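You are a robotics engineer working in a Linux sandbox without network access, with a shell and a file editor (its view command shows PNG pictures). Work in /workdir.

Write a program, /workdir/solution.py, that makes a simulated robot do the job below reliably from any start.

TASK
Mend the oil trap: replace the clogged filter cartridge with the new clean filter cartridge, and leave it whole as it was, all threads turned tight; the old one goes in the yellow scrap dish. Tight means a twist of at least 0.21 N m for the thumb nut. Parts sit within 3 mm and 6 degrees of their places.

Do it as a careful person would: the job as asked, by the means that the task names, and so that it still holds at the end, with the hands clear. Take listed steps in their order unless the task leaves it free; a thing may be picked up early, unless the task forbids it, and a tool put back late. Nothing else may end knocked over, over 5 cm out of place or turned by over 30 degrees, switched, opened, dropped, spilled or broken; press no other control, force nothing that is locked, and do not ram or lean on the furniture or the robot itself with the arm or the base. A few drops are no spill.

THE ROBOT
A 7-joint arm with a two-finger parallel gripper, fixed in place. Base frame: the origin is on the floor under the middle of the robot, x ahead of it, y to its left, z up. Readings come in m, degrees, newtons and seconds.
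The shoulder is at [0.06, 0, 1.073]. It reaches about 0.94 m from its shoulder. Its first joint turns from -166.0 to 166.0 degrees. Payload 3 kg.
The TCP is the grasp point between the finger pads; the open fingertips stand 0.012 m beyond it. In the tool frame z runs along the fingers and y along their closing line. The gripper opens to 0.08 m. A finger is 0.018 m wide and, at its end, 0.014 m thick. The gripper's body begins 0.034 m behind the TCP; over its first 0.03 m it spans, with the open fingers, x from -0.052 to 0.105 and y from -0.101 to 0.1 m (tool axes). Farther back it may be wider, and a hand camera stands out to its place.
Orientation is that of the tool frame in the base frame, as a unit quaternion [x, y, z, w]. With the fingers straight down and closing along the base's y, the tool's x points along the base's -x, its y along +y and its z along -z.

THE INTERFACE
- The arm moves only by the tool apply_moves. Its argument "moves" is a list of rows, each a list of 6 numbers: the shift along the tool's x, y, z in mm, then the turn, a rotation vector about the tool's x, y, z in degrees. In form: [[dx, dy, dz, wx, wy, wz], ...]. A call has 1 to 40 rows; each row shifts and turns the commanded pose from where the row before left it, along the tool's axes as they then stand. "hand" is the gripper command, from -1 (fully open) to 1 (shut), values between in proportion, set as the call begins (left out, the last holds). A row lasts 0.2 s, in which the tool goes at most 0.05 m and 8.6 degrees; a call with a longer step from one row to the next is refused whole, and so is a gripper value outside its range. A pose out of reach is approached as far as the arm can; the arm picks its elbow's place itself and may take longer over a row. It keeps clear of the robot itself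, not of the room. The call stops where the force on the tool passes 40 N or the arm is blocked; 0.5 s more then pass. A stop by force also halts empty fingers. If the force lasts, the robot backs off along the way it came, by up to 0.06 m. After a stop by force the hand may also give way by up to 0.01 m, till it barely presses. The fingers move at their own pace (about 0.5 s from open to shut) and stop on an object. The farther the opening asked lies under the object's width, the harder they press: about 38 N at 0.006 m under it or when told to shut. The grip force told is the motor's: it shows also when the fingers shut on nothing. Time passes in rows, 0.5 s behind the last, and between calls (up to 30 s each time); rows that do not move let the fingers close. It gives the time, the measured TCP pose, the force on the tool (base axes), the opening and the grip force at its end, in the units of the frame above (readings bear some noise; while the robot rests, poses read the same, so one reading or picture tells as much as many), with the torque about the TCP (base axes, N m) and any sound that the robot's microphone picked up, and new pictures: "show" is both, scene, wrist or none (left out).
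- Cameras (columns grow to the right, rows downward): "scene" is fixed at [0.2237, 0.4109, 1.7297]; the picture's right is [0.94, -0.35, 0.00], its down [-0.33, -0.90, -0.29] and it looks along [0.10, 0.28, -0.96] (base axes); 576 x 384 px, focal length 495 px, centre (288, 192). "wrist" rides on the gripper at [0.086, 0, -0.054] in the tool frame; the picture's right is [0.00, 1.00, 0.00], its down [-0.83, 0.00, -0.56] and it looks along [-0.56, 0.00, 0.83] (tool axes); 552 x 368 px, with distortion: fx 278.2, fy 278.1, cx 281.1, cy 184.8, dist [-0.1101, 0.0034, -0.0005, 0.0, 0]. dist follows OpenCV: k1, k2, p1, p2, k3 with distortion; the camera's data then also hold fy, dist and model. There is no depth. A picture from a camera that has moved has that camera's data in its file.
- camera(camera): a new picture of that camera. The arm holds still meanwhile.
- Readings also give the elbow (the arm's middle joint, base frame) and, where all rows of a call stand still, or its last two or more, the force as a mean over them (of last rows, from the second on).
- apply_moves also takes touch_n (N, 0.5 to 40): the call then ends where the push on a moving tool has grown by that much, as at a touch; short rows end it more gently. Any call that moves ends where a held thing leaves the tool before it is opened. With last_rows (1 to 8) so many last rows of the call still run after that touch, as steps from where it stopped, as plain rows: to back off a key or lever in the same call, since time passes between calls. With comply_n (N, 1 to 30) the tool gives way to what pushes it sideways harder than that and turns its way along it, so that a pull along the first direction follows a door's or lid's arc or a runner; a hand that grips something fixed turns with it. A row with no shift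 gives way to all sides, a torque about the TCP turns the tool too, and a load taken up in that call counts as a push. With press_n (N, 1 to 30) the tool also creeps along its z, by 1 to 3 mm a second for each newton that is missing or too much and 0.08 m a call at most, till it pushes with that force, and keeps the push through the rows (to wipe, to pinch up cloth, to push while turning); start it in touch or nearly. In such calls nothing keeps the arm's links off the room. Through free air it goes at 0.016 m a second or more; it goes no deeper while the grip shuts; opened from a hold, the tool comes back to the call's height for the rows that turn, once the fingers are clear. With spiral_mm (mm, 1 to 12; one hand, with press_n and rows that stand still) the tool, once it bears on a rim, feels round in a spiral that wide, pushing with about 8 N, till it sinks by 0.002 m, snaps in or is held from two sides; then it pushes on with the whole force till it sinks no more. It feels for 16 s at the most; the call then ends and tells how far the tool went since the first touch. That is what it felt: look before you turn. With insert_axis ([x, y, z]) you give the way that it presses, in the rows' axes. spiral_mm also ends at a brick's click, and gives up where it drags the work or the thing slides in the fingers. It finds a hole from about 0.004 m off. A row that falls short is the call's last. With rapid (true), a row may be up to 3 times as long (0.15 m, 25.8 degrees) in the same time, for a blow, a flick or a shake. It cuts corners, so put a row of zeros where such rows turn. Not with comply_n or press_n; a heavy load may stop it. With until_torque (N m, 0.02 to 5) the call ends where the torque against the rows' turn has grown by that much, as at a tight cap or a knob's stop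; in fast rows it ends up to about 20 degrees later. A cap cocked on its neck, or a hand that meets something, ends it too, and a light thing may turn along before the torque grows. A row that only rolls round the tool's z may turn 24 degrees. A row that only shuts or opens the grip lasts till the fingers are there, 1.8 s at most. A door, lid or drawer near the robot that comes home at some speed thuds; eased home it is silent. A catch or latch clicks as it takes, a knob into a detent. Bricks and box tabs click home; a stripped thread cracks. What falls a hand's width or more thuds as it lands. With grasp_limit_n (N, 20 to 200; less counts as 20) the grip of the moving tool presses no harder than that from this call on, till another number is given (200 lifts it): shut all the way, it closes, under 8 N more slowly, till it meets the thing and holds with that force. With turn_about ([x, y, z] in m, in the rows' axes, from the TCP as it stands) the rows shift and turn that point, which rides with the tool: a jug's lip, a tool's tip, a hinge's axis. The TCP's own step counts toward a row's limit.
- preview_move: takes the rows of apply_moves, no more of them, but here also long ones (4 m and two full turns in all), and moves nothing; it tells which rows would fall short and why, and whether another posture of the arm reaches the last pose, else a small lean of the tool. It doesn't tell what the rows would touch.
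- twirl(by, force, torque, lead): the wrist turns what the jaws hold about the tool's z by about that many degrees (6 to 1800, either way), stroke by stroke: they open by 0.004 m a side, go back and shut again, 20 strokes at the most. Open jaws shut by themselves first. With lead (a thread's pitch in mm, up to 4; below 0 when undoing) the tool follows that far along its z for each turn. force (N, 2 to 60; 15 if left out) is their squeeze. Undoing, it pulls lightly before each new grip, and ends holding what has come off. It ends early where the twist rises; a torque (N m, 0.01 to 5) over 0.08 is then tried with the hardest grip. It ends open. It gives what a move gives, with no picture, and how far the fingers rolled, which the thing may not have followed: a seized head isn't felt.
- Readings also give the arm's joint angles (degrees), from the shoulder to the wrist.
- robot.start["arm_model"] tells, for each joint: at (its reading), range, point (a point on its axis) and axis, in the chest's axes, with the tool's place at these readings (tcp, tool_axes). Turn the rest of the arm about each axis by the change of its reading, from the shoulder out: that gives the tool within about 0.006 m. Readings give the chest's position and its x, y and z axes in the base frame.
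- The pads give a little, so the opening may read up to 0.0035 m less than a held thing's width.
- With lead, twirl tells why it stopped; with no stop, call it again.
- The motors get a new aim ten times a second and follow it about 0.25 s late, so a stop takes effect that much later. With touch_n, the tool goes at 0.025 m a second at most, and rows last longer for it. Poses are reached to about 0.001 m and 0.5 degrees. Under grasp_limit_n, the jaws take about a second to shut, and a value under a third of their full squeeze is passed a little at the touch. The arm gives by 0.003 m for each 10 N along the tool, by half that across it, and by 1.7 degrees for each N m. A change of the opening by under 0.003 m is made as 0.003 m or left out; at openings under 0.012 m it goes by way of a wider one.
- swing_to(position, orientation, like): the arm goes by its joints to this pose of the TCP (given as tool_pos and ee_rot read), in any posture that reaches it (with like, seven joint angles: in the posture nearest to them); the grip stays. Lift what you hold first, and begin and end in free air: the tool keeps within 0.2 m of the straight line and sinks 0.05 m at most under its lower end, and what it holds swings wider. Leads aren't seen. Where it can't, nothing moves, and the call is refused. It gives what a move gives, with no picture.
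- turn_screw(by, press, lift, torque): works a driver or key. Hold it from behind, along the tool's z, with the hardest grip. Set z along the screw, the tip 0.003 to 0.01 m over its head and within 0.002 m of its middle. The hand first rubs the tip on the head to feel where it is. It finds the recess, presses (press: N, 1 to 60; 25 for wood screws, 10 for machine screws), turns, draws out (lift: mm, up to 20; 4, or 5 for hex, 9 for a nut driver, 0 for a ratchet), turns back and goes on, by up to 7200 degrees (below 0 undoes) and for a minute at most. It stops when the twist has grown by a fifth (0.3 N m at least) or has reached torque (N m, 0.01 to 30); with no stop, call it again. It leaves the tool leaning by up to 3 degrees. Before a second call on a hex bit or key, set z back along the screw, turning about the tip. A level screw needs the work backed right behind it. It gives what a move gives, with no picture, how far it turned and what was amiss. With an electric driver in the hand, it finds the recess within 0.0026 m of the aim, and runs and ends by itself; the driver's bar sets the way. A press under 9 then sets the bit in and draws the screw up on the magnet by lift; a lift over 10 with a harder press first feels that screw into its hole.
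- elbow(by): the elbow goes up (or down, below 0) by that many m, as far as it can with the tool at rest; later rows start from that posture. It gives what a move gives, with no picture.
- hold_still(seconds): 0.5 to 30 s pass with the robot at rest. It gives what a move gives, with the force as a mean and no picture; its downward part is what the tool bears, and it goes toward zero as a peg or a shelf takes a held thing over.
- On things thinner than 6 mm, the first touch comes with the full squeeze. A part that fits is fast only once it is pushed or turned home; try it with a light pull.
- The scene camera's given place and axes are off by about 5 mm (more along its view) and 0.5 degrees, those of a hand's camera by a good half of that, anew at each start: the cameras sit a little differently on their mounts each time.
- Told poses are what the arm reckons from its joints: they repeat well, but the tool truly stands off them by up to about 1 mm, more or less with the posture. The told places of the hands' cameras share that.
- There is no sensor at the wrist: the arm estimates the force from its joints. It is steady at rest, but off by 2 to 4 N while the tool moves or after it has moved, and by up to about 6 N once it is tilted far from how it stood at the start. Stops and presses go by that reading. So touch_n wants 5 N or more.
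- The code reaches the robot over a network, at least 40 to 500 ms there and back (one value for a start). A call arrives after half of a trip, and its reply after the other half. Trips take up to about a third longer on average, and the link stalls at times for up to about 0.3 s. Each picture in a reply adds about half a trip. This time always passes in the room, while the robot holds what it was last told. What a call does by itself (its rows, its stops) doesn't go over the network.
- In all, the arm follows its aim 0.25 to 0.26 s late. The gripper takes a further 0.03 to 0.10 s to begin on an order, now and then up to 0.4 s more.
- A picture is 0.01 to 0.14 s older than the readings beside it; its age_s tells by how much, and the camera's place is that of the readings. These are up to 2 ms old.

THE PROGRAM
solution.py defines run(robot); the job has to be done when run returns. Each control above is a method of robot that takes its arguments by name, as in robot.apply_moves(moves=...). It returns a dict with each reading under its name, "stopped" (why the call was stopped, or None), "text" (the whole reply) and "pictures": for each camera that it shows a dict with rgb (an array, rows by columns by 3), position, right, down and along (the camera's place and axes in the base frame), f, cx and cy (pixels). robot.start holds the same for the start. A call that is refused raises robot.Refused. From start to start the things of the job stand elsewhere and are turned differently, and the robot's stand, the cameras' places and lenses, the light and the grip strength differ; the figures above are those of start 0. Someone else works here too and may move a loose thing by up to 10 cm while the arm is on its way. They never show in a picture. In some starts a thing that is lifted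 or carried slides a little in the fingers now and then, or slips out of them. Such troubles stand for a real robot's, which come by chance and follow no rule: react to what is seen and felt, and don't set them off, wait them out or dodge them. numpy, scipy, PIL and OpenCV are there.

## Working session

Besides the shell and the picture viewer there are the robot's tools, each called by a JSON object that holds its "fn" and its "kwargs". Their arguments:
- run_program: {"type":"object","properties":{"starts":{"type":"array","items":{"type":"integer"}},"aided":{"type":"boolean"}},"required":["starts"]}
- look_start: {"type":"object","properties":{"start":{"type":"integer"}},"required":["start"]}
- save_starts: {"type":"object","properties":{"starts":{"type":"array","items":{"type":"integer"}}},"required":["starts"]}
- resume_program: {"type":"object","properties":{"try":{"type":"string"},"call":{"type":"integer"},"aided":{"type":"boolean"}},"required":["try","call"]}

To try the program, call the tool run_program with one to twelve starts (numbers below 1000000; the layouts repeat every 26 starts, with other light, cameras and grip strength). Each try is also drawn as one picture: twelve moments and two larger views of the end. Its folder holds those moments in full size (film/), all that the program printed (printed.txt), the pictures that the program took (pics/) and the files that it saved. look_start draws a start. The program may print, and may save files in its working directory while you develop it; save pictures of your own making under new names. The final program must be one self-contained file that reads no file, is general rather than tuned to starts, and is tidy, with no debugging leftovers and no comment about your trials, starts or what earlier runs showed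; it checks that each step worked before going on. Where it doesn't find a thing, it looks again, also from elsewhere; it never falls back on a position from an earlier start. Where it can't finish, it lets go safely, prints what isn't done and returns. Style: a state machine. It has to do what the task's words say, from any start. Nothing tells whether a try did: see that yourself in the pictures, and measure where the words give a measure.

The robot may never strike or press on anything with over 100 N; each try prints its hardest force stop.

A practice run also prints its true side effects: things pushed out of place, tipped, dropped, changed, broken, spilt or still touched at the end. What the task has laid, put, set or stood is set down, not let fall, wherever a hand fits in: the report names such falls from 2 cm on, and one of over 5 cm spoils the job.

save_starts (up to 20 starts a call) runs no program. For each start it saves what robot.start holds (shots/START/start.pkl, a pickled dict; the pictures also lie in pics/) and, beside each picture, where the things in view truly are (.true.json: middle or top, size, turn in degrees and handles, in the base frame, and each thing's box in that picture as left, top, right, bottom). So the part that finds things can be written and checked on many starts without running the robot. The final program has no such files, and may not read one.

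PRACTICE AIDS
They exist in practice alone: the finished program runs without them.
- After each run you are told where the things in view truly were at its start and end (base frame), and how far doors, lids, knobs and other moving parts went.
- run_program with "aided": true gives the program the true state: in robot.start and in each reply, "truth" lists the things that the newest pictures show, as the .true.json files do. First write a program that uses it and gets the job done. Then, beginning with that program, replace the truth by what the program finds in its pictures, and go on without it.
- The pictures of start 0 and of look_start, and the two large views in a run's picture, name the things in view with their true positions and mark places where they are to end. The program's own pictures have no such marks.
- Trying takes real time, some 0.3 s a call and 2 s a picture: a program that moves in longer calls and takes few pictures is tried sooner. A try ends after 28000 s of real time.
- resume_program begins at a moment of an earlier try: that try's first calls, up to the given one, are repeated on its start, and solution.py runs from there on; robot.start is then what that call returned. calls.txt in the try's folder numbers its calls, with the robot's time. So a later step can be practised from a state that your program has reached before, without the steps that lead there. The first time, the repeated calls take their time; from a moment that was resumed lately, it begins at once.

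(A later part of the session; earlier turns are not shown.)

View /tmp/end064_wrist.png

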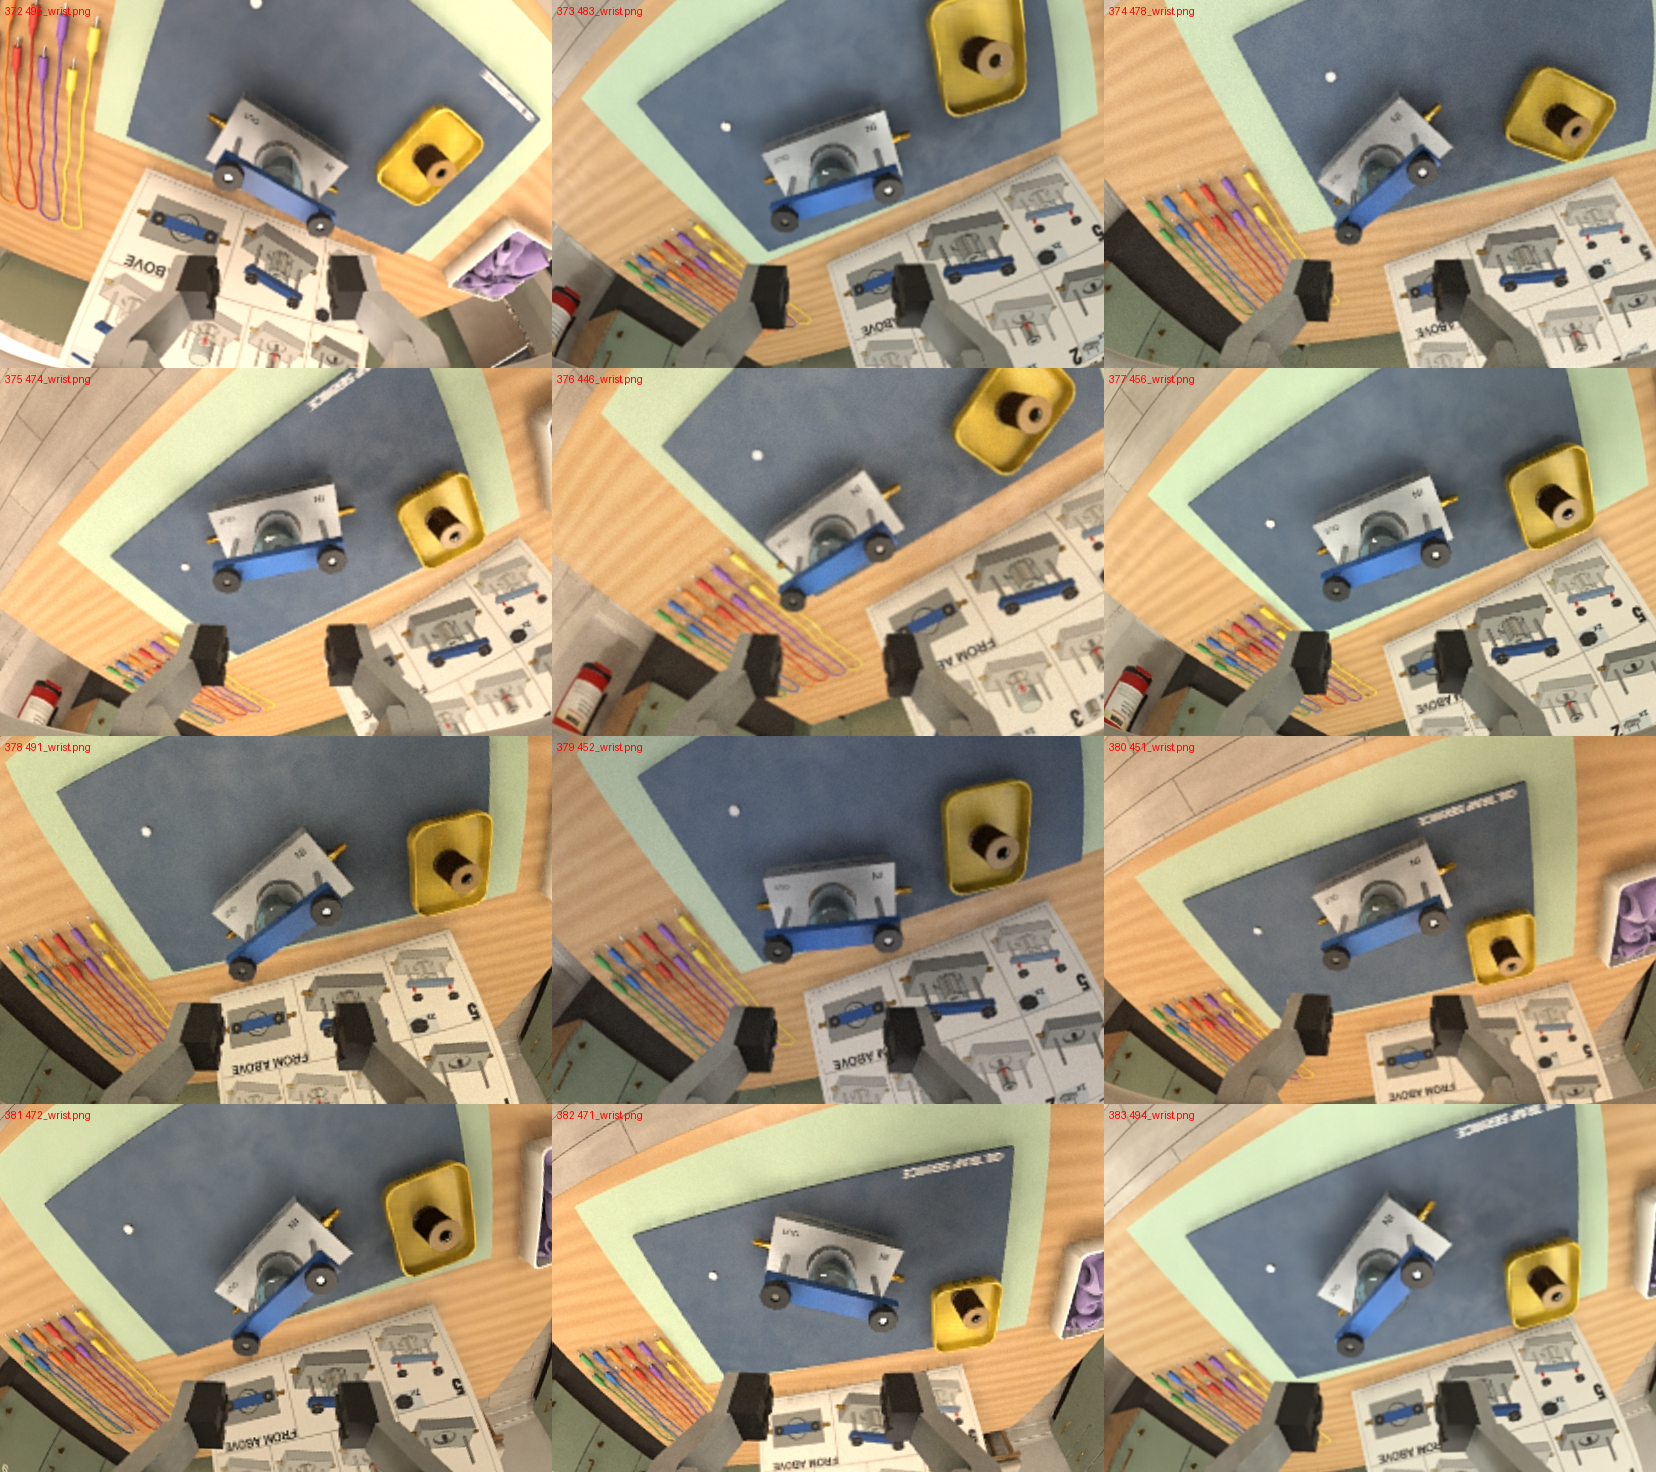

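View /tmp/end064_film.png

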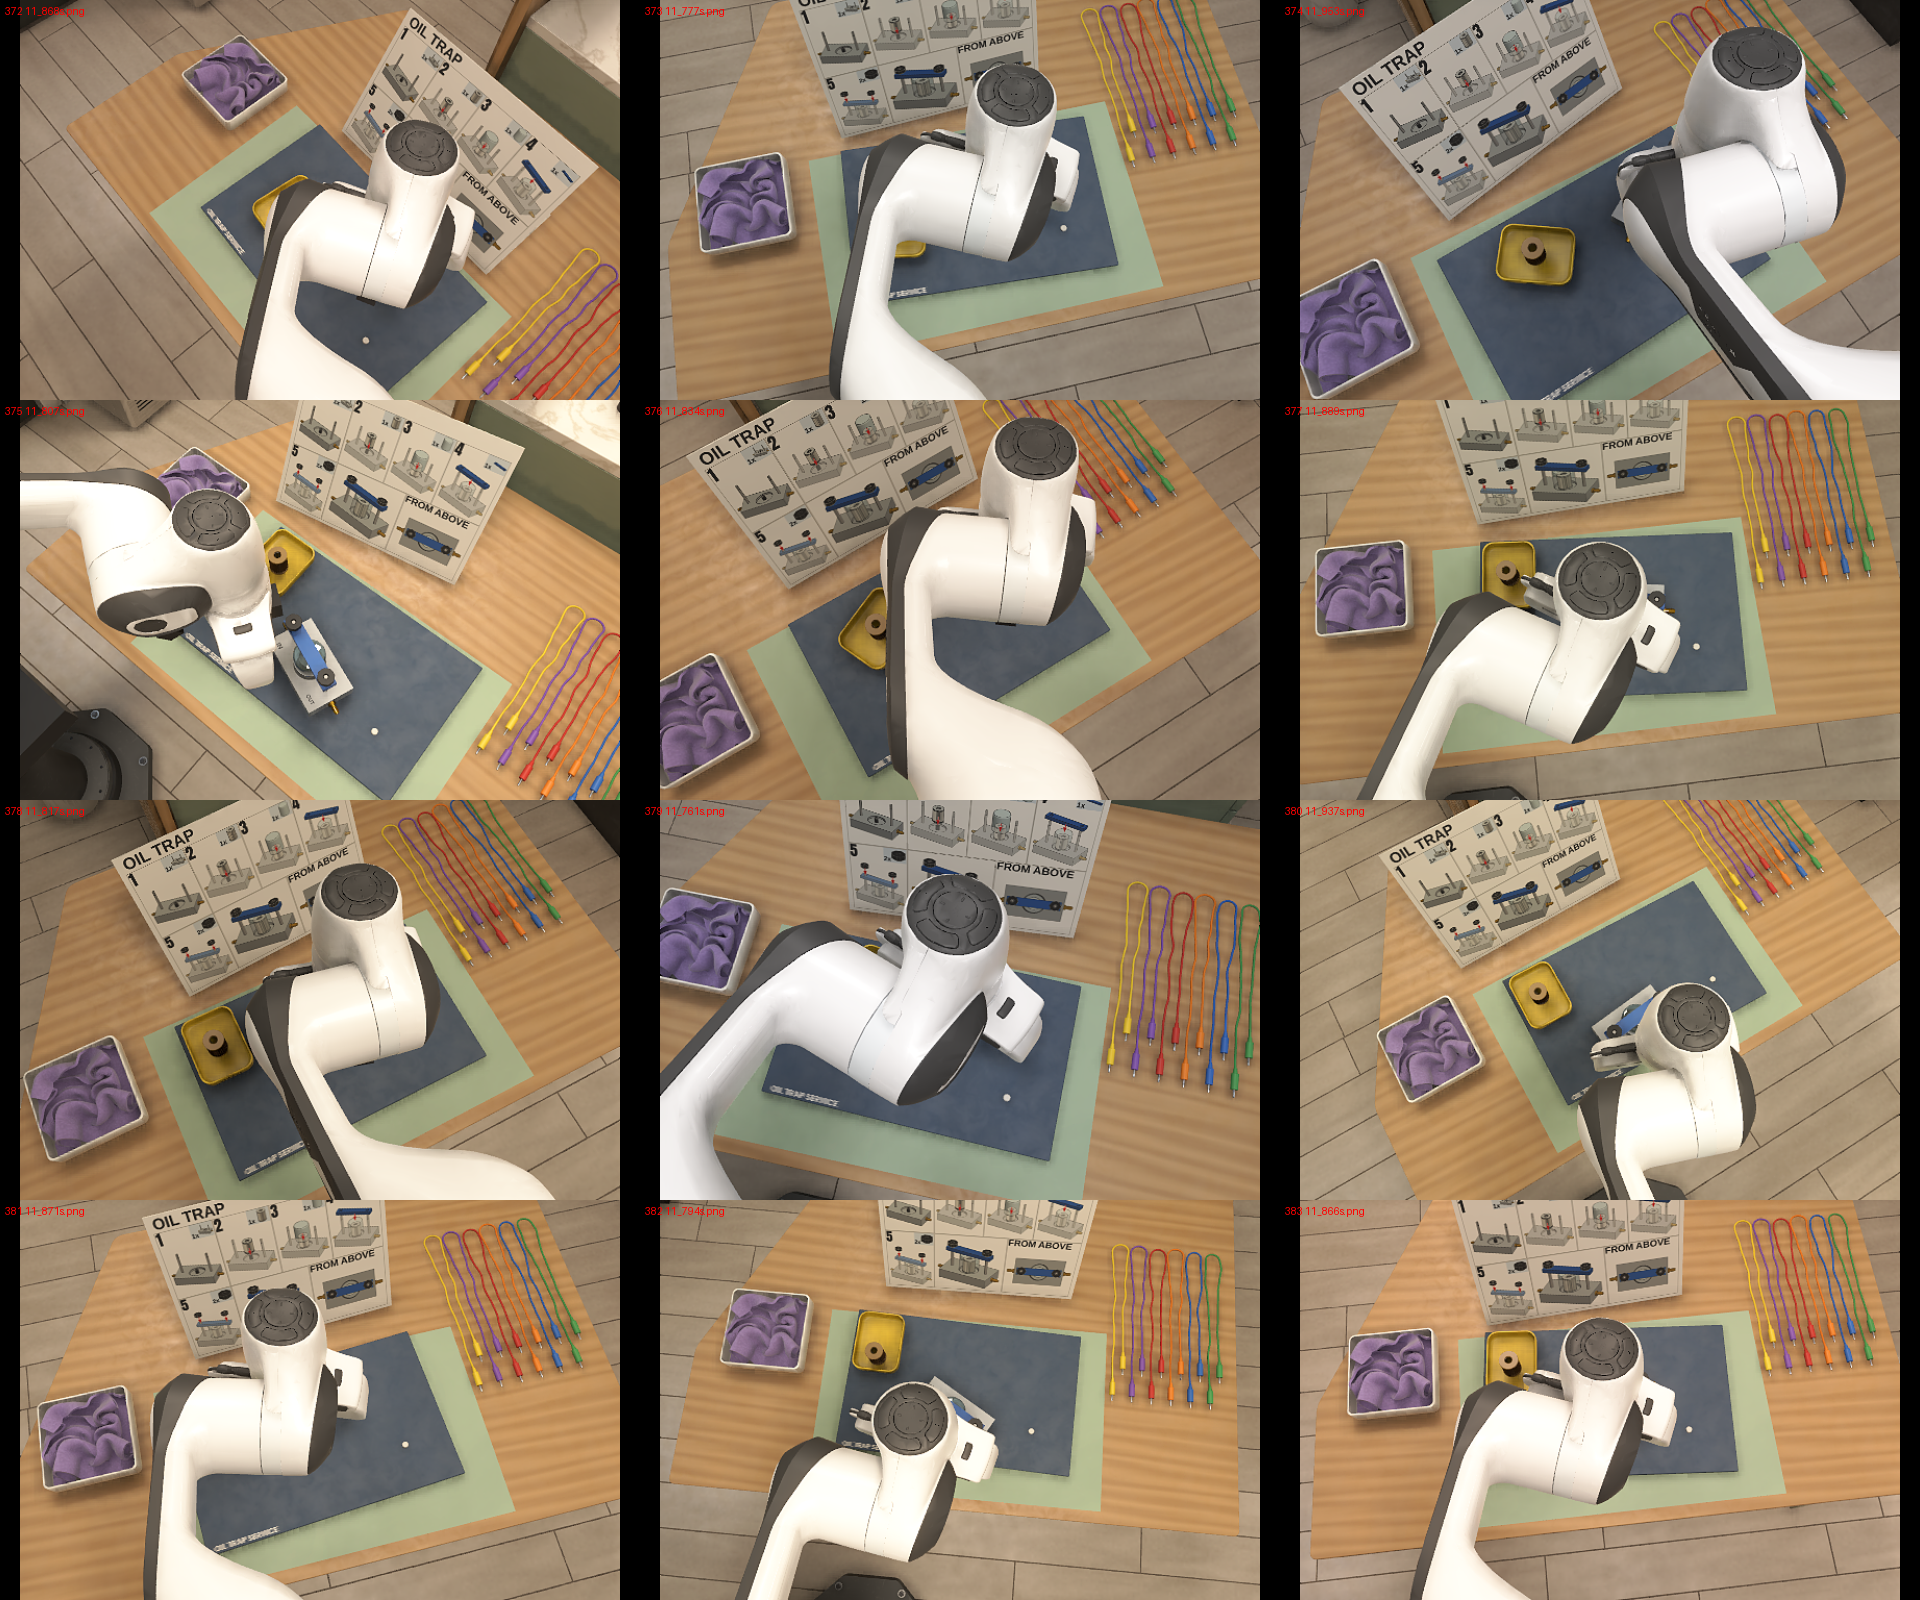

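{"fn": "run_program", "kwargs": {"starts": [384,385,386,387,388,389,390,391,392,393,394,395]}}

```text
start 384: the program ran to its end; ended at 816 s after 443 calls; force stops 0; side effects: none; picture: runs/065_start384/film.png
truly, at the start (base frame, m): oil trap base middle [0.457, 0.666, 0.787], turned 14.0 degrees; clean filter cartridge middle [0.555, 0.537, 0.753], turned 138.0 degrees; trap bowl middle [0.457, 0.666, 0.788], turned 14.0 degrees; clamp bar middle [0.457, 0.666, 0.827], turned 14.0 degrees; thumb nut middle [0.403, 0.652, 0.84], turned 14.0 degrees; thumb nut middle [0.512, 0.679, 0.84], turned 14.0 degrees; clogged filter cartridge middle [0.457, 0.666, 0.78], turned 14.0 degrees; yellow scrap dish top [0.229, 0.599, 0.732], turned -146.0 degrees; purple face towel middle [-0.126, 0.7, 0.743], its own corners [[-0.204, 0.628, 0.728], [-0.047, 0.622, 0.739], [-0.055, 0.764, 0.753], [-0.182, 0.716, 0.763]], 29% lying open; scrap dish middle [0.229, 0.599, 0.74], turned -146.0 degrees; white towel dish middle [-0.125, 0.7, 0.74], turned 0.0 degrees
truly, at the end (base frame, m): oil trap base middle [0.458, 0.666, 0.787], turned 14.0 degrees; clean filter cartridge middle [0.458, 0.666, 0.78], turned -161.0 degrees; trap bowl middle [0.458, 0.666, 0.788], turned -61.0 degrees; clamp bar middle [0.458, 0.666, 0.827], turned 14.0 degrees; thumb nut middle [0.403, 0.653, 0.84], turned -170.0 degrees; thumb nut middle [0.512, 0.68, 0.84], turned -105.0 degrees; clogged filter cartridge middle [0.228, 0.599, 0.757], turned 39.0 degrees; yellow scrap dish top [0.229, 0.599, 0.732], turned -146.0 degrees; parts board middle [0.31, 0.605, 0.727], turned 0.0 degrees; scrap dish middle [0.229, 0.599, 0.74], turned -146.0 degrees;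 yellow toner plug middle [0.634, 0.642, 0.726], turned -180.0 degrees; yellow toner plug middle [0.656, 0.702, 0.726], turned 180.0 degrees; purple toner plug middle [0.677, 0.642, 0.726], turned -180.0 degrees; purple toner plug middle [0.698, 0.702, 0.726], turned 180.0 degrees; red toner plug middle [0.719, 0.642, 0.726], turned -180.0 degrees; oil trap leaflet middle [0.233, 0.936, 0.853], turned 17.0 degrees
Trying to fit the bowl: something is in the way of the hand.
The oil trap is mended, and the clogged cartridge is in the scrap dish.

start 385: the program ran to its end; ended at 762 s after 406 calls; force stops 0; side effects: none; picture: runs/065_start385/film.png
truly, at the start (base frame, m): oil trap base middle [0.403, 0.566, 0.787], turned 14.0 degrees; clean filter cartridge middle [0.279, 0.454, 0.753], turned 54.0 degrees; trap bowl middle [0.403, 0.566, 0.788], turned 14.0 degrees; clamp bar middle [0.403, 0.566, 0.827], turned 14.0 degrees; thumb nut middle [0.349, 0.552, 0.84], turned 14.0 degrees; thumb nut middle [0.457, 0.579, 0.84], turned 14.0 degrees; clogged filter cartridge middle [0.403, 0.566, 0.78], turned 14.0 degrees; yellow scrap dish top [0.145, 0.456, 0.732], turned -16.0 degrees; parts board middle [0.276, 0.502, 0.727], turned 4.0 degrees; scrap dish middle [0.145, 0.456, 0.74], turned -16.0 degrees
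truly, at the end (base frame, m): oil trap base middle [0.404, 0.567, 0.787], turned 13.0 degrees; clean filter cartridge middle [0.404, 0.567, 0.78], turned -3.0 degrees; trap bowl middle [0.404, 0.568, 0.788], turned -58.0 degrees; clamp bar middle [0.404, 0.568, 0.827], turned 13.0 degrees; thumb nut middle [0.35, 0.554, 0.84], turned -116.0 degrees; thumb nut middle [0.459, 0.58, 0.84], turned -94.0 degrees; clogged filter cartridge middle [0.145, 0.456, 0.757], turned 35.0 degrees; yellow scrap dish top [0.145, 0.457, 0.732], turned -16.0 degrees; parts board middle [0.276, 0.502, 0.727], turned 4.0 degrees; scrap dish middle [0.145, 0.457, 0.74], turned -16.0 degrees; yellow toner plug middle [0.584, 0.542, 0.726], turned -180.0 degrees; yellow toner plug middle [0.606, 0.602, 0.726], turned 180.0 degrees; purple toner plug middle [0.627, 0.542, 0.726], turned -180.0 degrees; purple toner plug middle [0.648, 0.602, 0.726], turned 180.0 degrees; oil trap leaflet middle [0.15, 0.803, 0.853], turned 4.0 degrees; red toner plug middle [0.669, 0.542, 0.726], turned -180.0 degrees
The oil trap is mended, and the clogged cartridge is in the scrap dish.

start 386: the program ran to its end; ended at 866 s after 411 calls; force stops 0; side effects: none; picture: runs/065_start386/film.png
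truly, at the start (base frame, m): oil trap base middle [0.42, 0.641, 0.787], turned -5.0 degrees; clean filter cartridge middle [0.612, 0.679, 0.753], turned -132.0 degrees; trap bowl middle [0.42, 0.641, 0.788], turned -5.0 degrees; clamp bar middle [0.42, 0.641, 0.827], turned -5.0 degrees; thumb nut middle [0.364, 0.647, 0.84], turned -5.0 degrees; thumb nut middle [0.476, 0.636, 0.84], turned -5.0 degrees; clogged filter cartridge middle [0.42, 0.641, 0.78], turned -5.0 degrees; yellow scrap dish top [0.332, 0.759, 0.732], turned -90.0 degrees; parts board middle [0.434, 0.67, 0.727], turned 0.0 degrees
truly, at the end (base frame, m): oil trap base middle [0.421, 0.639, 0.787], turned -8.0 degrees; clean filter cartridge middle [0.421, 0.639, 0.78], turned -122.0 degrees; trap bowl middle [0.421, 0.639, 0.788], turned 21.0 degrees; clamp bar middle [0.421, 0.64, 0.827], turned -8.0 degrees; thumb nut middle [0.366, 0.647, 0.84], turned -68.0 degrees; thumb nut middle [0.477, 0.631, 0.84], turned -124.0 degrees; clogged filter cartridge middle [0.333, 0.759, 0.757], turned -67.0 degrees; yellow scrap dish top [0.332, 0.759, 0.732], turned -90.0 degrees; parts board middle [0.434, 0.67, 0.727], turned 0.0 degrees; scrap dish middle [0.332, 0.759, 0.74], turned -90.0 degrees
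The oil trap is mended, and the clogged cartridge is in the scrap dish.

start 387: the program ran to its end; ended at 464 s after 227 calls; force stops 0; side effects: none; picture: runs/065_start387/film.png
truly, at the start (base frame, m): oil trap base middle [0.379, 0.703, 0.787], turned -3.0 degrees; clean filter cartridge middle [0.477, 0.559, 0.753], turned -130.0 degrees; trap bowl middle [0.379, 0.703, 0.788], turned -3.0 degrees; clamp bar middle [0.379, 0.703, 0.827], turned -3.0 degrees; thumb nut middle [0.323, 0.706, 0.84], turned -3.0 degrees; thumb nut middle [0.435, 0.7, 0.84], turned -3.0 degrees; clogged filter cartridge middle [0.379, 0.703, 0.78], turned -3.0 degrees; yellow scrap dish top [0.187, 0.7, 0.732], turned -1.0 degrees; parts board middle [0.375, 0.616, 0.727], turned -1.0 degrees
truly, at the end (base frame, m): oil trap base middle [0.382, 0.699, 0.787], turned -6.0 degrees; clean filter cartridge middle [0.477, 0.559, 0.753], turned -130.0 degrees; trap bowl middle [0.382, 0.699, 0.788], turned -6.0 degrees; clamp bar middle [0.331, 0.635, 0.759], turned -63.0 degrees; thumb nut middle [0.376, 0.506, 0.735], turned -130.0 degrees; thumb nut middle [0.156, 0.576, 0.735], turned -75.0 degrees; clogged filter cartridge middle [0.382, 0.699, 0.78], turned -6.0 degrees; yellow scrap dish top [0.186, 0.7, 0.732], turned -1.0 degrees; scrap dish middle [0.186, 0.7, 0.74], turned -1.0 degrees; purple face towel middle [-0.076, 0.7, 0.743], its own corners [[-0.154, 0.628, 0.728], [0.003, 0.622, 0.739], [-0.005, 0.764, 0.753], [-0.132, 0.716, 0.763]], 29% lying open; white towel dish middle [-0.075, 0.7, 0.74], turned 0.0 degrees; parts board middle [0.375, 0.616, 0.727], turned -1.0 degrees; oil trap leaflet middle [0.284, 0.924, 0.853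], turned -7.0 degrees
Trying to take off the clamp bar: the arm did not get where it was sent (stopped in row 8: the held thing left the tool; the commanded pose is now the measured one).
Trying to take off the clamp bar: the clamp bar is not to be found.
Trying to take off the clamp bar: the clamp bar is not to be found.
Trying to take off the clamp bar: the clamp bar is not to be found.
Trying to take off the clamp bar: the clamp bar is not to be found.
Not done: take off the clamp bar; take off the bowl; put the clogged cartridge in the scrap dish; fit the clean cartridge; fit the bowl; fit the clamp bar; screw on the thumb nuts; tighten the thumb nuts; put the trap back; check the work.

start 388: the program ran to its end; ended at 839 s after 404 calls; force stops 0; side effects: trap worn was dropped, not set down; picture: runs/065_start388/film.png
truly, at the start (base frame, m): oil trap base middle [0.243, 0.685, 0.787], turned -20.0 degrees; clean filter cartridge middle [0.44, 0.648, 0.753], turned 71.0 degrees; trap bowl middle [0.243, 0.685, 0.788], turned -20.0 degrees; clamp bar middle [0.243, 0.685, 0.827], turned -20.0 degrees; thumb nut middle [0.19, 0.703, 0.84], turned -20.0 degrees; thumb nut middle [0.295, 0.666, 0.84], turned -20.0 degrees; clogged filter cartridge middle [0.243, 0.685, 0.78], turned -20.0 degrees; yellow scrap dish top [0.047, 0.793, 0.732], turned 0.0 degrees
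truly, at the end (base frame, m): oil trap base middle [0.243, 0.682, 0.787], turned -22.0 degrees; clean filter cartridge middle [0.242, 0.682, 0.78], turned 85.0 degrees; trap bowl middle [0.243, 0.681, 0.788], turned -121.0 degrees; clamp bar middle [0.242, 0.682, 0.827], turned -22.0 degrees; thumb nut middle [0.19, 0.702, 0.84], turned -169.0 degrees; thumb nut middle [0.295, 0.661, 0.84], turned -152.0 degrees; clogged filter cartridge middle [0.067, 0.804, 0.751], turned 86.0 degrees; yellow scrap dish top [0.046, 0.793, 0.732], turned -1.0 degrees; parts board middle [0.236, 0.711, 0.727], turned 0.0 degrees; scrap dish middle [0.046, 0.793, 0.74], turned -1.0 degrees
Trying to put the clogged cartridge in the scrap dish: the arm did not get where it was sent (stopped in row 12: the held thing left the tool; the commanded pose is now the measured one).
The oil trap is mended, and the clogged cartridge is in the scrap dish.

start 389: the program ran to its end; ended at 769 s after 406 calls; force stops 0; side effects: none; picture: runs/065_start389/film.png
truly, at the start (base frame, m): oil trap base middle [0.261, 0.606, 0.787], turned 34.0 degrees; clean filter cartridge middle [0.489, 0.581, 0.753], turned -1.0 degrees; trap bowl middle [0.261, 0.606, 0.788], turned 34.0 degrees; clamp bar middle [0.261, 0.606, 0.827], turned 34.0 degrees; thumb nut middle [0.215, 0.575, 0.84], turned 34.0 degrees; thumb nut middle [0.308, 0.637, 0.84], turned 34.0 degrees; clogged filter cartridge middle [0.261, 0.606, 0.78], turned 34.0 degrees; yellow scrap dish top [0.061, 0.729, 0.732], turned 1.0 degrees; scrap dish middle [0.061, 0.729, 0.74], turned 1.0 degrees; purple face towel middle [-0.176, 0.75, 0.743], its own corners [[-0.254, 0.678, 0.728], [-0.097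, 0.672, 0.739], [-0.105, 0.814, 0.753], [-0.232, 0.766, 0.763]], 29% lying open; white towel dish middle [-0.175, 0.75, 0.74], turned 0.0 degrees
truly, at the end (base frame, m): oil trap base middle [0.261, 0.605, 0.787], turned 33.0 degrees; clean filter cartridge middle [0.261, 0.605, 0.78], turned 76.0 degrees; trap bowl middle [0.262, 0.604, 0.788], turned 102.0 degrees; clamp bar middle [0.261, 0.605, 0.827], turned 32.0 degrees; thumb nut middle [0.214, 0.575, 0.84], turned 20.0 degrees; thumb nut middle [0.308, 0.635, 0.84], turned -108.0 degrees; clogged filter cartridge middle [0.062, 0.73, 0.757], turned 52.0 degrees; yellow scrap dish top [0.061, 0.729, 0.732], turned 1.0 degrees; parts board middle [0.252, 0.651, 0.727], turned 1.0 degrees; scrap dish middle [0.061, 0.729, 0.74], turned 1.0 degrees
The oil trap is mended, and the clogged cartridge is in the scrap dish.

start 390: the program ran to its end; ended at 919 s after 429 calls; force stops 0; side effects: none; picture: runs/065_start390/film.png
truly, at the start (base frame, m): oil trap base middle [0.325, 0.672, 0.787], turned 18.0 degrees; clean filter cartridge middle [0.593, 0.615, 0.739], turned 86.0 degrees; trap bowl middle [0.325, 0.672, 0.788], turned 18.0 degrees; clamp bar middle [0.325, 0.672, 0.827], turned 18.0 degrees; thumb nut middle [0.272, 0.654, 0.84], turned 18.0 degrees; thumb nut middle [0.379, 0.69, 0.84], turned 18.0 degrees; clogged filter cartridge middle [0.325, 0.672, 0.78], turned 18.0 degrees; yellow scrap dish top [0.12, 0.785, 0.732], turned 0.0 degrees
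truly, at the end (base frame, m): oil trap base middle [0.326, 0.671, 0.787], turned 18.0 degrees; clean filter cartridge middle [0.326, 0.672, 0.78], turned 98.0 degrees; trap bowl middle [0.325, 0.671, 0.788], turned -42.0 degrees; clamp bar middle [0.326, 0.672, 0.827], turned 18.0 degrees; thumb nut middle [0.272, 0.654, 0.84], turned -149.0 degrees; thumb nut middle [0.379, 0.689, 0.84], turned -12.0 degrees; clogged filter cartridge middle [0.12, 0.786, 0.757], turned 35.0 degrees; yellow scrap dish top [0.12, 0.785, 0.732], turned 0.0 degrees; parts board middle [0.31, 0.705, 0.727], turned 0.0 degrees; scrap dish middle [0.12, 0.785, 0.74], turned 0.0 degrees
The oil trap is mended, and the clogged cartridge is in the scrap dish.

start 391: the program ran to its end; ended at 815 s after 409 calls; force stops 0; side effects: none; picture: runs/065_start391/film.png
truly, at the start (base frame, m): oil trap base middle [0.685, 0.271, 0.787], turned -97.0 degrees; clean filter cartridge middle [0.577, 0.132, 0.753], turned 123.0 degrees; trap bowl middle [0.685, 0.271, 0.788], turned -97.0 degrees; clamp bar middle [0.685, 0.271, 0.827], turned -97.0 degrees; thumb nut middle [0.692, 0.326, 0.84], turned -97.0 degrees; thumb nut middle [0.678, 0.215, 0.84], turned -97.0 degrees; clogged filter cartridge middle [0.685, 0.271, 0.78], turned -97.0 degrees; yellow scrap dish top [0.683, 0.445, 0.732], turned -88.0 degrees; parts board middle [0.608, 0.253, 0.727], turned -88.0 degrees
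truly, at the end (base frame, m): oil trap base middle [0.685, 0.272, 0.787], turned -98.0 degrees; clean filter cartridge middle [0.685, 0.272, 0.78], turned -179.0 degrees; trap bowl middle [0.685, 0.272, 0.788], turned -59.0 degrees; clamp bar middle [0.685, 0.272, 0.827], turned -98.0 degrees; thumb nut middle [0.693, 0.327, 0.841], turned 163.0 degrees; thumb nut middle [0.676, 0.216, 0.84], turned 84.0 degrees; clogged filter cartridge middle [0.684, 0.445, 0.757], turned -86.0 degrees; yellow scrap dish top [0.684, 0.446, 0.732], turned -88.0 degrees; parts board middle [0.609, 0.254, 0.727], turned -88.0 degrees; scrap dish middle [0.684, 0.446, 0.74], turned -88.0 degrees; oil trap leaflet middle [0.913, 0.213, 0.853], turned -86.0 degrees; yellow toner plug middle [0.642, -0.084, 0.726], turned 90.0 degrees
The oil trap is mended, and the clogged cartridge is in the scrap dish.

start 392: the program ran to its end; ended at 928 s after 422 calls; force stops 0; side effects: none; picture: runs/065_start392/film.png
truly, at the start (base frame, m): oil trap base middle [0.321, 0.636, 0.787], turned -12.0 degrees; clean filter cartridge middle [0.506, 0.746, 0.753], turned 67.0 degrees; trap bowl middle [0.321, 0.636, 0.788], turned -12.0 degrees; clamp bar middle [0.321, 0.636, 0.827], turned -12.0 degrees; thumb nut middle [0.267, 0.648, 0.84], turned -12.0 degrees; thumb nut middle [0.376, 0.625, 0.84], turned -12.0 degrees; clogged filter cartridge middle [0.321, 0.636, 0.78], turned -12.0 degrees; yellow scrap dish top [0.179, 0.787, 0.732], turned 0.0 degrees; parts board middle [0.37, 0.707, 0.727], turned 0.0 degrees
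truly, at the end (base frame, m): oil trap base middle [0.318, 0.638, 0.787], turned -17.0 degrees; clean filter cartridge middle [0.318, 0.638, 0.78], turned -17.0 degrees; trap bowl middle [0.318, 0.638, 0.788], turned 43.0 degrees; clamp bar middle [0.318, 0.639, 0.827], turned -17.0 degrees; thumb nut middle [0.265, 0.654, 0.84], turned -138.0 degrees; thumb nut middle [0.372, 0.622, 0.84], turned -110.0 degrees; clogged filter cartridge middle [0.181, 0.784, 0.757], turned -1.0 degrees; yellow scrap dish top [0.18, 0.787, 0.732], turned 0.0 degrees; parts board middle [0.37, 0.707, 0.727], turned 0.0 degrees; scrap dish middle [0.18, 0.787, 0.74], turned 0.0 degrees
The oil trap is mended, and the clogged cartridge is in the scrap dish.

start 393: the program ran to its end; ended at 537 s after 291 calls; force stops 0; side effects: none; picture: runs/065_start393/film.png
truly, at the start (base frame, m): oil trap base middle [0.286, 0.556, 0.787], turned -1.0 degrees; clean filter cartridge middle [0.468, 0.573, 0.753], turned 62.0 degrees; trap bowl middle [0.286, 0.556, 0.788], turned -1.0 degrees; clamp bar middle [0.286, 0.556, 0.827], turned -1.0 degrees; thumb nut middle [0.23, 0.557, 0.84], turned -1.0 degrees; thumb nut middle [0.342, 0.555, 0.84], turned -1.0 degrees; clogged filter cartridge middle [0.286, 0.556, 0.78], turned -1.0 degrees; yellow scrap dish top [0.18, 0.689, 0.732], turned 2.0 degrees; scrap dish middle [0.18, 0.689, 0.74], turned 2.0 degrees; parts board middle [0.372, 0.615, 0.727], turned 2.0 degrees
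truly, at the end (base frame, m): oil trap base middle [0.285, 0.556, 0.787], turned -1.0 degrees; clean filter cartridge middle [0.285, 0.557, 0.78], turned 105.0 degrees; trap bowl middle [0.286, 0.556, 0.788], turned 19.0 degrees; clamp bar middle [0.185, 0.387, 0.733], turned 16.0 degrees; thumb nut middle [0.153, 0.494, 0.735], turned 13.0 degrees; thumb nut middle [0.593, 0.492, 0.735], turned -143.0 degrees; clogged filter cartridge middle [0.179, 0.691, 0.757], turned 12.0 degrees; yellow scrap dish top [0.18, 0.69, 0.732], turned 2.0 degrees; scrap dish middle [0.18, 0.69, 0.74], turned 2.0 degrees; purple face towel middle [-0.076, 0.7, 0.743], its own corners [[-0.154, 0.628, 0.728], [0.003, 0.622, 0.739], [-0.005, 0.764, 0.753], [-0.132, 0.716, 0.763]], 29% lying open; white towel dish middle [-0.075, 0.7, 0.74], turned 0.0 degrees; parts board middle [0.372, 0.615, 0.727], turned 2.0 degrees; oil trap leaflet middle [0.323, 0.915, 0.853], turned 2.0 degrees
Trying to fit the clamp bar: the arm did not get where it was sent (stopped in row 4: the held thing left the tool; the commanded pose is now the measured one).
Trying to fit the clamp bar: the clamp bar is not to be found.
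Trying to fit the clamp bar: the clamp bar is not to be found.
Trying to fit the clamp bar: the clamp bar is not to be found.
Trying to fit the clamp bar: the clamp bar is not to be found.
Not done: fit the clamp bar; screw on the thumb nuts; tighten the thumb nuts; put the trap back; check the work.

start 394: the program ran to its end; ended at 948 s after 447 calls; force stops 0; side effects: none; picture: runs/065_start394/film.png
truly, at the start (base frame, m): oil trap base middle [0.354, 0.747, 0.787], turned 49.0 degrees; clean filter cartridge middle [0.545, 0.682, 0.753], turned -111.0 degrees; trap bowl middle [0.354, 0.747, 0.788], turned 49.0 degrees; clamp bar middle [0.354, 0.747, 0.827], turned 49.0 degrees; thumb nut middle [0.317, 0.705, 0.84], turned 49.0 degrees; thumb nut middle [0.391, 0.789, 0.84], turned 49.0 degrees; clogged filter cartridge middle [0.354, 0.747, 0.78], turned 49.0 degrees; yellow scrap dish top [0.142, 0.796, 0.732], turned -3.0 degrees; purple face towel middle [-0.126, 0.8, 0.743], its own corners [[-0.204, 0.728, 0.728], [-0.047, 0.722, 0.739], [-0.055, 0.864, 0.753], [-0.182, 0.816, 0.763]], 29% lying open; white towel dish middle [-0.125, 0.8, 0.74], turned 0.0 degrees
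truly, at the end (base frame, m): oil trap base middle [0.354, 0.746, 0.787], turned 49.0 degrees; clean filter cartridge middle [0.354, 0.746, 0.78], turned -18.0 degrees; trap bowl middle [0.354, 0.747, 0.788], turned 129.0 degrees; clamp bar middle [0.353, 0.746, 0.827], turned 49.0 degrees; thumb nut middle [0.317, 0.704, 0.84], turned 47.0 degrees; thumb nut middle [0.391, 0.788, 0.84], turned -77.0 degrees; clogged filter cartridge middle [0.14, 0.787, 0.757], turned 77.0 degrees; yellow scrap dish top [0.141, 0.796, 0.732], turned -3.0 degrees; parts board middle [0.327, 0.707, 0.727], turned -3.0 degrees; scrap dish middle [0.141, 0.796, 0.74], turned -3.0 degrees; oil trap leaflet middle [0.316, 1.002, 0.853], turned -4.0 degrees; yellow toner plug middle [0.634, 0.742, 0.726], turned -180.0 degrees
The oil trap is mended, and the clogged cartridge is in the scrap dish.

start 395: the program ran to its end; ended at 864 s after 443 calls; force stops 0; side effects: none; picture: runs/065_start395/film.png
truly, at the start (base frame, m): oil trap base middle [0.513, 0.654, 0.787], turned -20.0 degrees; clean filter cartridge middle [0.561, 0.538, 0.753], turned -23.0 degrees; trap bowl middle [0.513, 0.654, 0.788], turned -20.0 degrees; clamp bar middle [0.513, 0.654, 0.827], turned -20.0 degrees; thumb nut middle [0.461, 0.674, 0.84], turned -20.0 degrees; thumb nut middle [0.566, 0.635, 0.84], turned -20.0 degrees; clogged filter cartridge middle [0.513, 0.654, 0.78], turned -20.0 degrees; yellow scrap dish top [0.261, 0.699, 0.732], turned -4.0 degrees; parts board middle [0.445, 0.605, 0.727], turned -4.0 degrees
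truly, at the end (base frame, m): oil trap base middle [0.514, 0.655, 0.787], turned -20.0 degrees; clean filter cartridge middle [0.514, 0.655, 0.78], turned 44.0 degrees; trap bowl middle [0.513, 0.655, 0.788], turned -10.0 degrees; clamp bar middle [0.513, 0.655, 0.827], turned -20.0 degrees; thumb nut middle [0.461, 0.674, 0.84], turned -165.0 degrees; thumb nut middle [0.566, 0.635, 0.84], turned -149.0 degrees; clogged filter cartridge middle [0.263, 0.699, 0.757], turned -10.0 degrees; yellow scrap dish top [0.262, 0.699, 0.732], turned -4.0 degrees; parts board middle [0.445, 0.606, 0.727], turned -4.0 degrees; scrap dish middle [0.262, 0.699, 0.74], turned -4.0 degrees; yellow toner plug middle [0.734, 0.642, 0.726], turned -180.0 degrees; oil trap leaflet middle [0.331, 0.929, 0.853], turned 5.0 degrees; yellow toner plug middle [0.756, 0.702, 0.726], turned 180.0 degrees; purple toner plug middle [0.777, 0.642, 0.726], turned -180.0 degrees
Trying to screw on the thumb nuts: the arm did not get where it was sent (stopped in row 3: the held thing left the tool; the commanded pose is now the measured one).
The oil trap is mended, and the clogged cartridge is in the scrap dish.
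```

```bash
cd /workdir && ls dev src 2>/dev/null; cat dev/mk.py; wc -l src/* ; grep -n "^class \|^def \|^    def " solution.py
```

```text
dev:
__pycache__
bad_0.pk
bad_1.pk
cmp.py
drop.py
ed.py
held.py
hooks.py
last.sh
lg
lg.py
lib.py
mc.py
mc_0.pk
mc_1.pk
mcb.py
mcf.py
mcl.py
mct.py
mem.py
mk.py
mkdrop.sh
mont.py
pk.py
plan.py
r.py
rel.pk
slides.py
sup.py
t.py
tight.py
tight2.py
tight3.py
tight4.py
twirls.py

src:
a_geom.py
b_parts.py
c_view.py
d_find.py
e_arm.py
f_bench.py
g_eyes.py
h_hand.py
i_nuts.py
j_job.py
"usage: mk.py [resume=runs/..../st_x.pkl] [stop=STATE] [extra=file.py] | final"
import sys,glob,os
src=''.join(open(f).read() for f in sorted(glob.glob('/workdir/src/*.py')))
open('/workdir/core.py','w').write(src)
o=dict(a.split('=') for a in sys.argv[1:] if '=' in a)
if 'final' not in sys.argv:
    r=o.get('resume'); r=r and os.path.abspath(glob.glob(r)[0])
    src+=open('/workdir/dev/hooks.py').read()+f"\nRESUME={r!r}\nSTOP={o.get('stop')!r}\n"
    if 'extra' in o: src+=open(o['extra']).read()
compile(src,'s','exec'); open('/workdir/solution.py','w').write(src); print(len(src.split('\n')),'lines')
  192 src/a_geom.py
  145 src/b_parts.py
  166 src/c_view.py
   91 src/d_find.py
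  182 src/e_arm.py
  326 src/f_bench.py
  225 src/g_eyes.py
  319 src/h_hand.py
  122 src/i_nuts.py
  242 src/j_job.py
 2010 total
17:def turn(axis, degrees):
21:def frame(position=(0, 0, 0), axes=np.eye(3)):
27:def upright(x, y, z, yaw=0.0):
31:def nudge(step):
36:def inverse(pose):
40:def step_between(pose, other):
45:def blend(pose, other, share):
49:def close_by(pose, other, distance=0.008, angle=8):
54:def carry(pose, points):
58:def carry_all(poses, points):
62:def raised(pose, height):
66:def length(vectors):
70:def bearing(vector):
74:def wrap(degrees, period=360.0):
78:def lean(pose):
83:class Solid:
86:    def __init__(self, foot, top, half=(0, 0), radius=0.0, at=(0, 0)):
90:    def moved(self, shift):
93:    def beside(self, points):
97:    def distance(self, points):
100:    def hides(self, points, eye, margin):
112:    def rim(self, z, spacing):
127:    def flanks(self, eye, spacing):
137:def shares(span, spacing):
142:class Shape:
145:    def __init__(self, solids, lines=(), flanks=(), spots=(), paint=None, glass=False, crisp=0.85):
155:    def skin(self):
159:    def with_part(self, shape, place, outlined):
167:    def distance(self, points):
170:    def hides(self, points, eye, margin=-0.0002):
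174:    def edges(self, eye):
184:def gap(shape, pose, other, other_pose):
191:def underside(shape, pose):
198:def ramp(value, low, high):
202:def tones(rgb):
208:def slate(light, blue, green):
213:def cobalt(light, blue, green):
217:def yellow(light, blue, green):
221:def pale(light, blue, green):
225:def charcoal(light, blue, green):
229:def ashen(light, blue, green):
233:def smoky(light, blue, green):
237:def brown(light, blue, green):
241:def mint(light, blue, green):
245:def ring(radius, z, spacing=0.002, at=(0, 0)):
249:def patch(half_x, half_y, z, count=(4, 3)):
267:def board_shape():
272:def leaflet_shape():
277:def base_shape():
285:def bar_shape():
292:def nut_shape():
298:def cartridge_shape(paint):
306:def bowl_shape():
313:def dish_shape():
318:def finger_solids(opening):
327:def hand_shape(opening):
345:def grain_of(rgb):
352:class View:
355:    def __init__(self, picture):
365:    def shrunk(self, scale):
375:    def pixels(self, points):
385:    def project(self, points):
388:    def covers(self, pixels, margin=2):
392:    def sample(self, pixels, image=None):
397:    def painted(self, paint):
402:    def mat(self):
405:    def likeness(self, points, ways):
413:    def stands_out(self, shape, seen):
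429:class Sighting:
432:    def __init__(self, view, shape, placed, blockers=()):
435:    def outline(self, x):
449:    def contrast(self, pixels, normals, offsets):
457:    def measure(self, x, reach):
472:    def misfit(self, x):
475:    def support(self, x):
483:def fit(sightings, spread, reaches=(6, 4, 2, 2), start=None):
488:    def misfits(at):
506:def spun(poses, degrees):
513:def grid(centre, reach, step):
520:def posed(points, attitudes):
527:def yawed(angles, axes=np.eye(3)):
532:def in_batches(rate, items):
537:def likeliest(view, shape, shifts, stances, count=5, spacing=0.005, outlined=True):
542:    def poses(picks):
547:    def eyes(picks):
551:    def as_seen(picks):
555:    def shown(picks):
558:    def by_colour(picks):
564:    def by_outline(picks):
587:def settle(view, shape, pose, spread, axes=np.eye(3), blockers=(), reaches=(5, 3, 2)):
611:class Trouble(Exception):
615:def tool_axes(heading, pitch=0.0):
620:def azimuth(point):
624:def radius(points):
628:def heading_of(tool):
632:def roll_of(tool):
637:def span_to(tool):
643:def overreach(tool):
648:def backbend(tool):
655:def drawn_in(tool):
660:def in_reach(tool):
665:def row_between(pose, other):
669:def rows_between(start, goal, step):
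683:class Arm:
686:    def __init__(self, robot):
692:    def note(self, reading):
699:    def send(self, rows, **options):
711:    def rows_through(self, poses, step):
718:    def trim(self):
722:    def go(self, *poses, step=0.035):
734:    def swing(self, way, posture):
748:    def straighten(self, way):
756:    def feel(self, goal, force=7, slow=0.0):
769:    def fingers(self, opening, squeeze=200, then=()):
773:    def rolling(self, degrees, rise=0.0):
790:def thinned(places):
795:def nearest_first(places, here):
800:class Thing:
803:    def __init__(self, name, shape, width=0.0, grip_height=0.0, seat=None, squeeze=200):
811:    def pose(self):
818:    def middle(self):
822:    def lying(self):
826:    def fallen(self):
829:    def is_endwise(self, tool):
833:    def width_for(self, tool):
836:    def opening_for(self, tool):
839:    def follow(self, tool, pose):
845:    def put(self, pose, holder=None):
849:    def supposed_at(self, place):
855:    def is_part_of(self, thing):
859:class Bench:
862:    def __init__(self):
879:    def others(self, thing):
884:    def whole(self, thing):
892:    def fixtures(self, thing):
899:    def obstacles(self, thing):
904:    def inside(self, thing, points):
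908:    def floor(self, points, thing=None):
918:    def on_mat(self, points):
922:    def room(self, thing, tool, opening=None):
932:    def roomiest(self, thing, tools, roll=45, opening=None):
939:    def grip(self, thing, heading, pitch):
950:    def grips(self, thing, steepest=40):
965:    def touches(self, thing):
977:    def standing_grips(self, thing):
981:    def laying_grips(self, thing):
986:    def handy(self, thing):
990:    def holds(self, thing, held, goal, roll=45):
998:    def hold_like(self, thing, goal, tool):
1004:    def footing(self, shape, outlines):
1012:    def places(self, thing, lying=False, taken=()):
1034:    def parking(self, thing, lying=False):
1050:    def dish_places(self):
1056:    def stud_reach(self, pose):
1059:    def way_is_free(self, thing, place, fixed=()):
1068:    def can_slide(self, thing, place):
1076:    def trap_place(self):
1086:    def way_out(self, thing):
1115:class Eyes:
1118:    def __init__(self, robot, arm, bench):
1124:    def view(self, camera="wrist"):
1130:    def gain_for(self, view):
1140:    def blockers(self, view, thing):
1146:    def best(self, view, thing, poses, spread, axes=np.eye(3), wary=False):
1159:    def match_board(self, view):
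1167:    def find_board(self, view):
1180:    def stances(self, view, thing, centre, step, swing):
1193:    def search(self, view, thing, centre, reach, swing=90):
1218:    def match(self, view, thing, centre=None, reach=0.13):
1230:    def spot(self, view, thing, centre=None, reach=0.13):
1238:    def same_way(self, thing, pose):
1246:    def see_held(self, view, thing):
1265:    def see_seated(self, view, part):
1270:    def see_fallen_in(self, view, part):
1281:    def gauge(self, looks, nut):
1295:    def calibrate(self, looks):
1320:    def align_scene(self, shift):
1339:class Handling:
1342:    def __init__(self, robot):
1348:    def held(self):
1351:    def grasps(self, thing):
1354:    def release(self, thing):
1357:    def check_hold(self):
1361:    def hover(self, tool, height=CLEAR_HEIGHT):
1368:    def travel(self, goal):
1374:    def withdraw(self, height=CLEAR_HEIGHT):
1379:    def straighten(self, aside=0):
1386:    def descend(self, goal):
1396:    def lookout(self, point, roll):
1401:    def look_down(self, thing, point, roll):
1405:    def seek(self, thing):
1423:    def reach_round(self, thing, grips):
1447:    def clasp(self, thing):
1457:    def pick(self, thing, grips=None):
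1467:    def line_up(self, thing, goals, target=None):
1484:    def aim_anew(self, thing, goal, target):
1493:    def lower(self, thing, goal, tool):
1500:    def let_go(self, thing, pose, holder=None):
1520:    def set_down(self, thing, goals, target=None):
1528:    def park(self, thing, lying=False):
1531:    def carry_trap(self, place):
1542:    def drag(self, thing):
1559:    def shift(self, thing):
1567:    def lay_over(self, thing):
1574:    def fetch(self, thing, goals):
1589:    def trace(self, thing):
1602:    def put_down_here(self, thing):
1610:    def rub_home(self, part, goal):
1624:    def seat(self, part, entry, rest=0.0, push=0):
1658:def height_of(nut):
1663:class Threads:
1666:    def __init__(self, handling):
1672:    def reach_round(self, nut, roll):
1675:    def swing(self, nut, roll):
1679:    def gauge(self, nut, rolls):
1697:    def stroke(self, nut, degrees, press=0.0):
1707:    def comes_off(self, nut):
1718:    def undo(self, nut):
1732:    def run_down(self, nut, height):
1750:    def twirl(self, nut, torque):
1760:    def tighten(self, nut):
1765:    def nip_up(self, nut):
1777:class State(Enum):
1802:class Job:
1805:    def __init__(self, robot):
1813:    def advance(self):
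1823:    def survey(self):
1842:    def calibrate(self):
1866:    def ready_cartridge(self):
1873:    def bring_trap_near(self):
1883:    def undo_nuts(self):
1891:    def take_off(self, part):
1896:    def lift_bar(self):
1900:    def lift_bowl(self):
1904:    def scrapped(self):
1908:    def scrap_clogged(self):
1917:    def fit_clean(self):
1921:    def fit_bowl(self):
1925:    def fit_bar(self):
1929:    def fit_nuts(self):
1936:    def tighten(self):
1943:    def put_trap_back(self):
1949:    def inspect(self):
1964:    def recover(self):
1980:    def bowl_meets_cartridge(self):
1986:    def turn_bowl(self):
1991:    def give_up(self):
2007:def run(robot):
```

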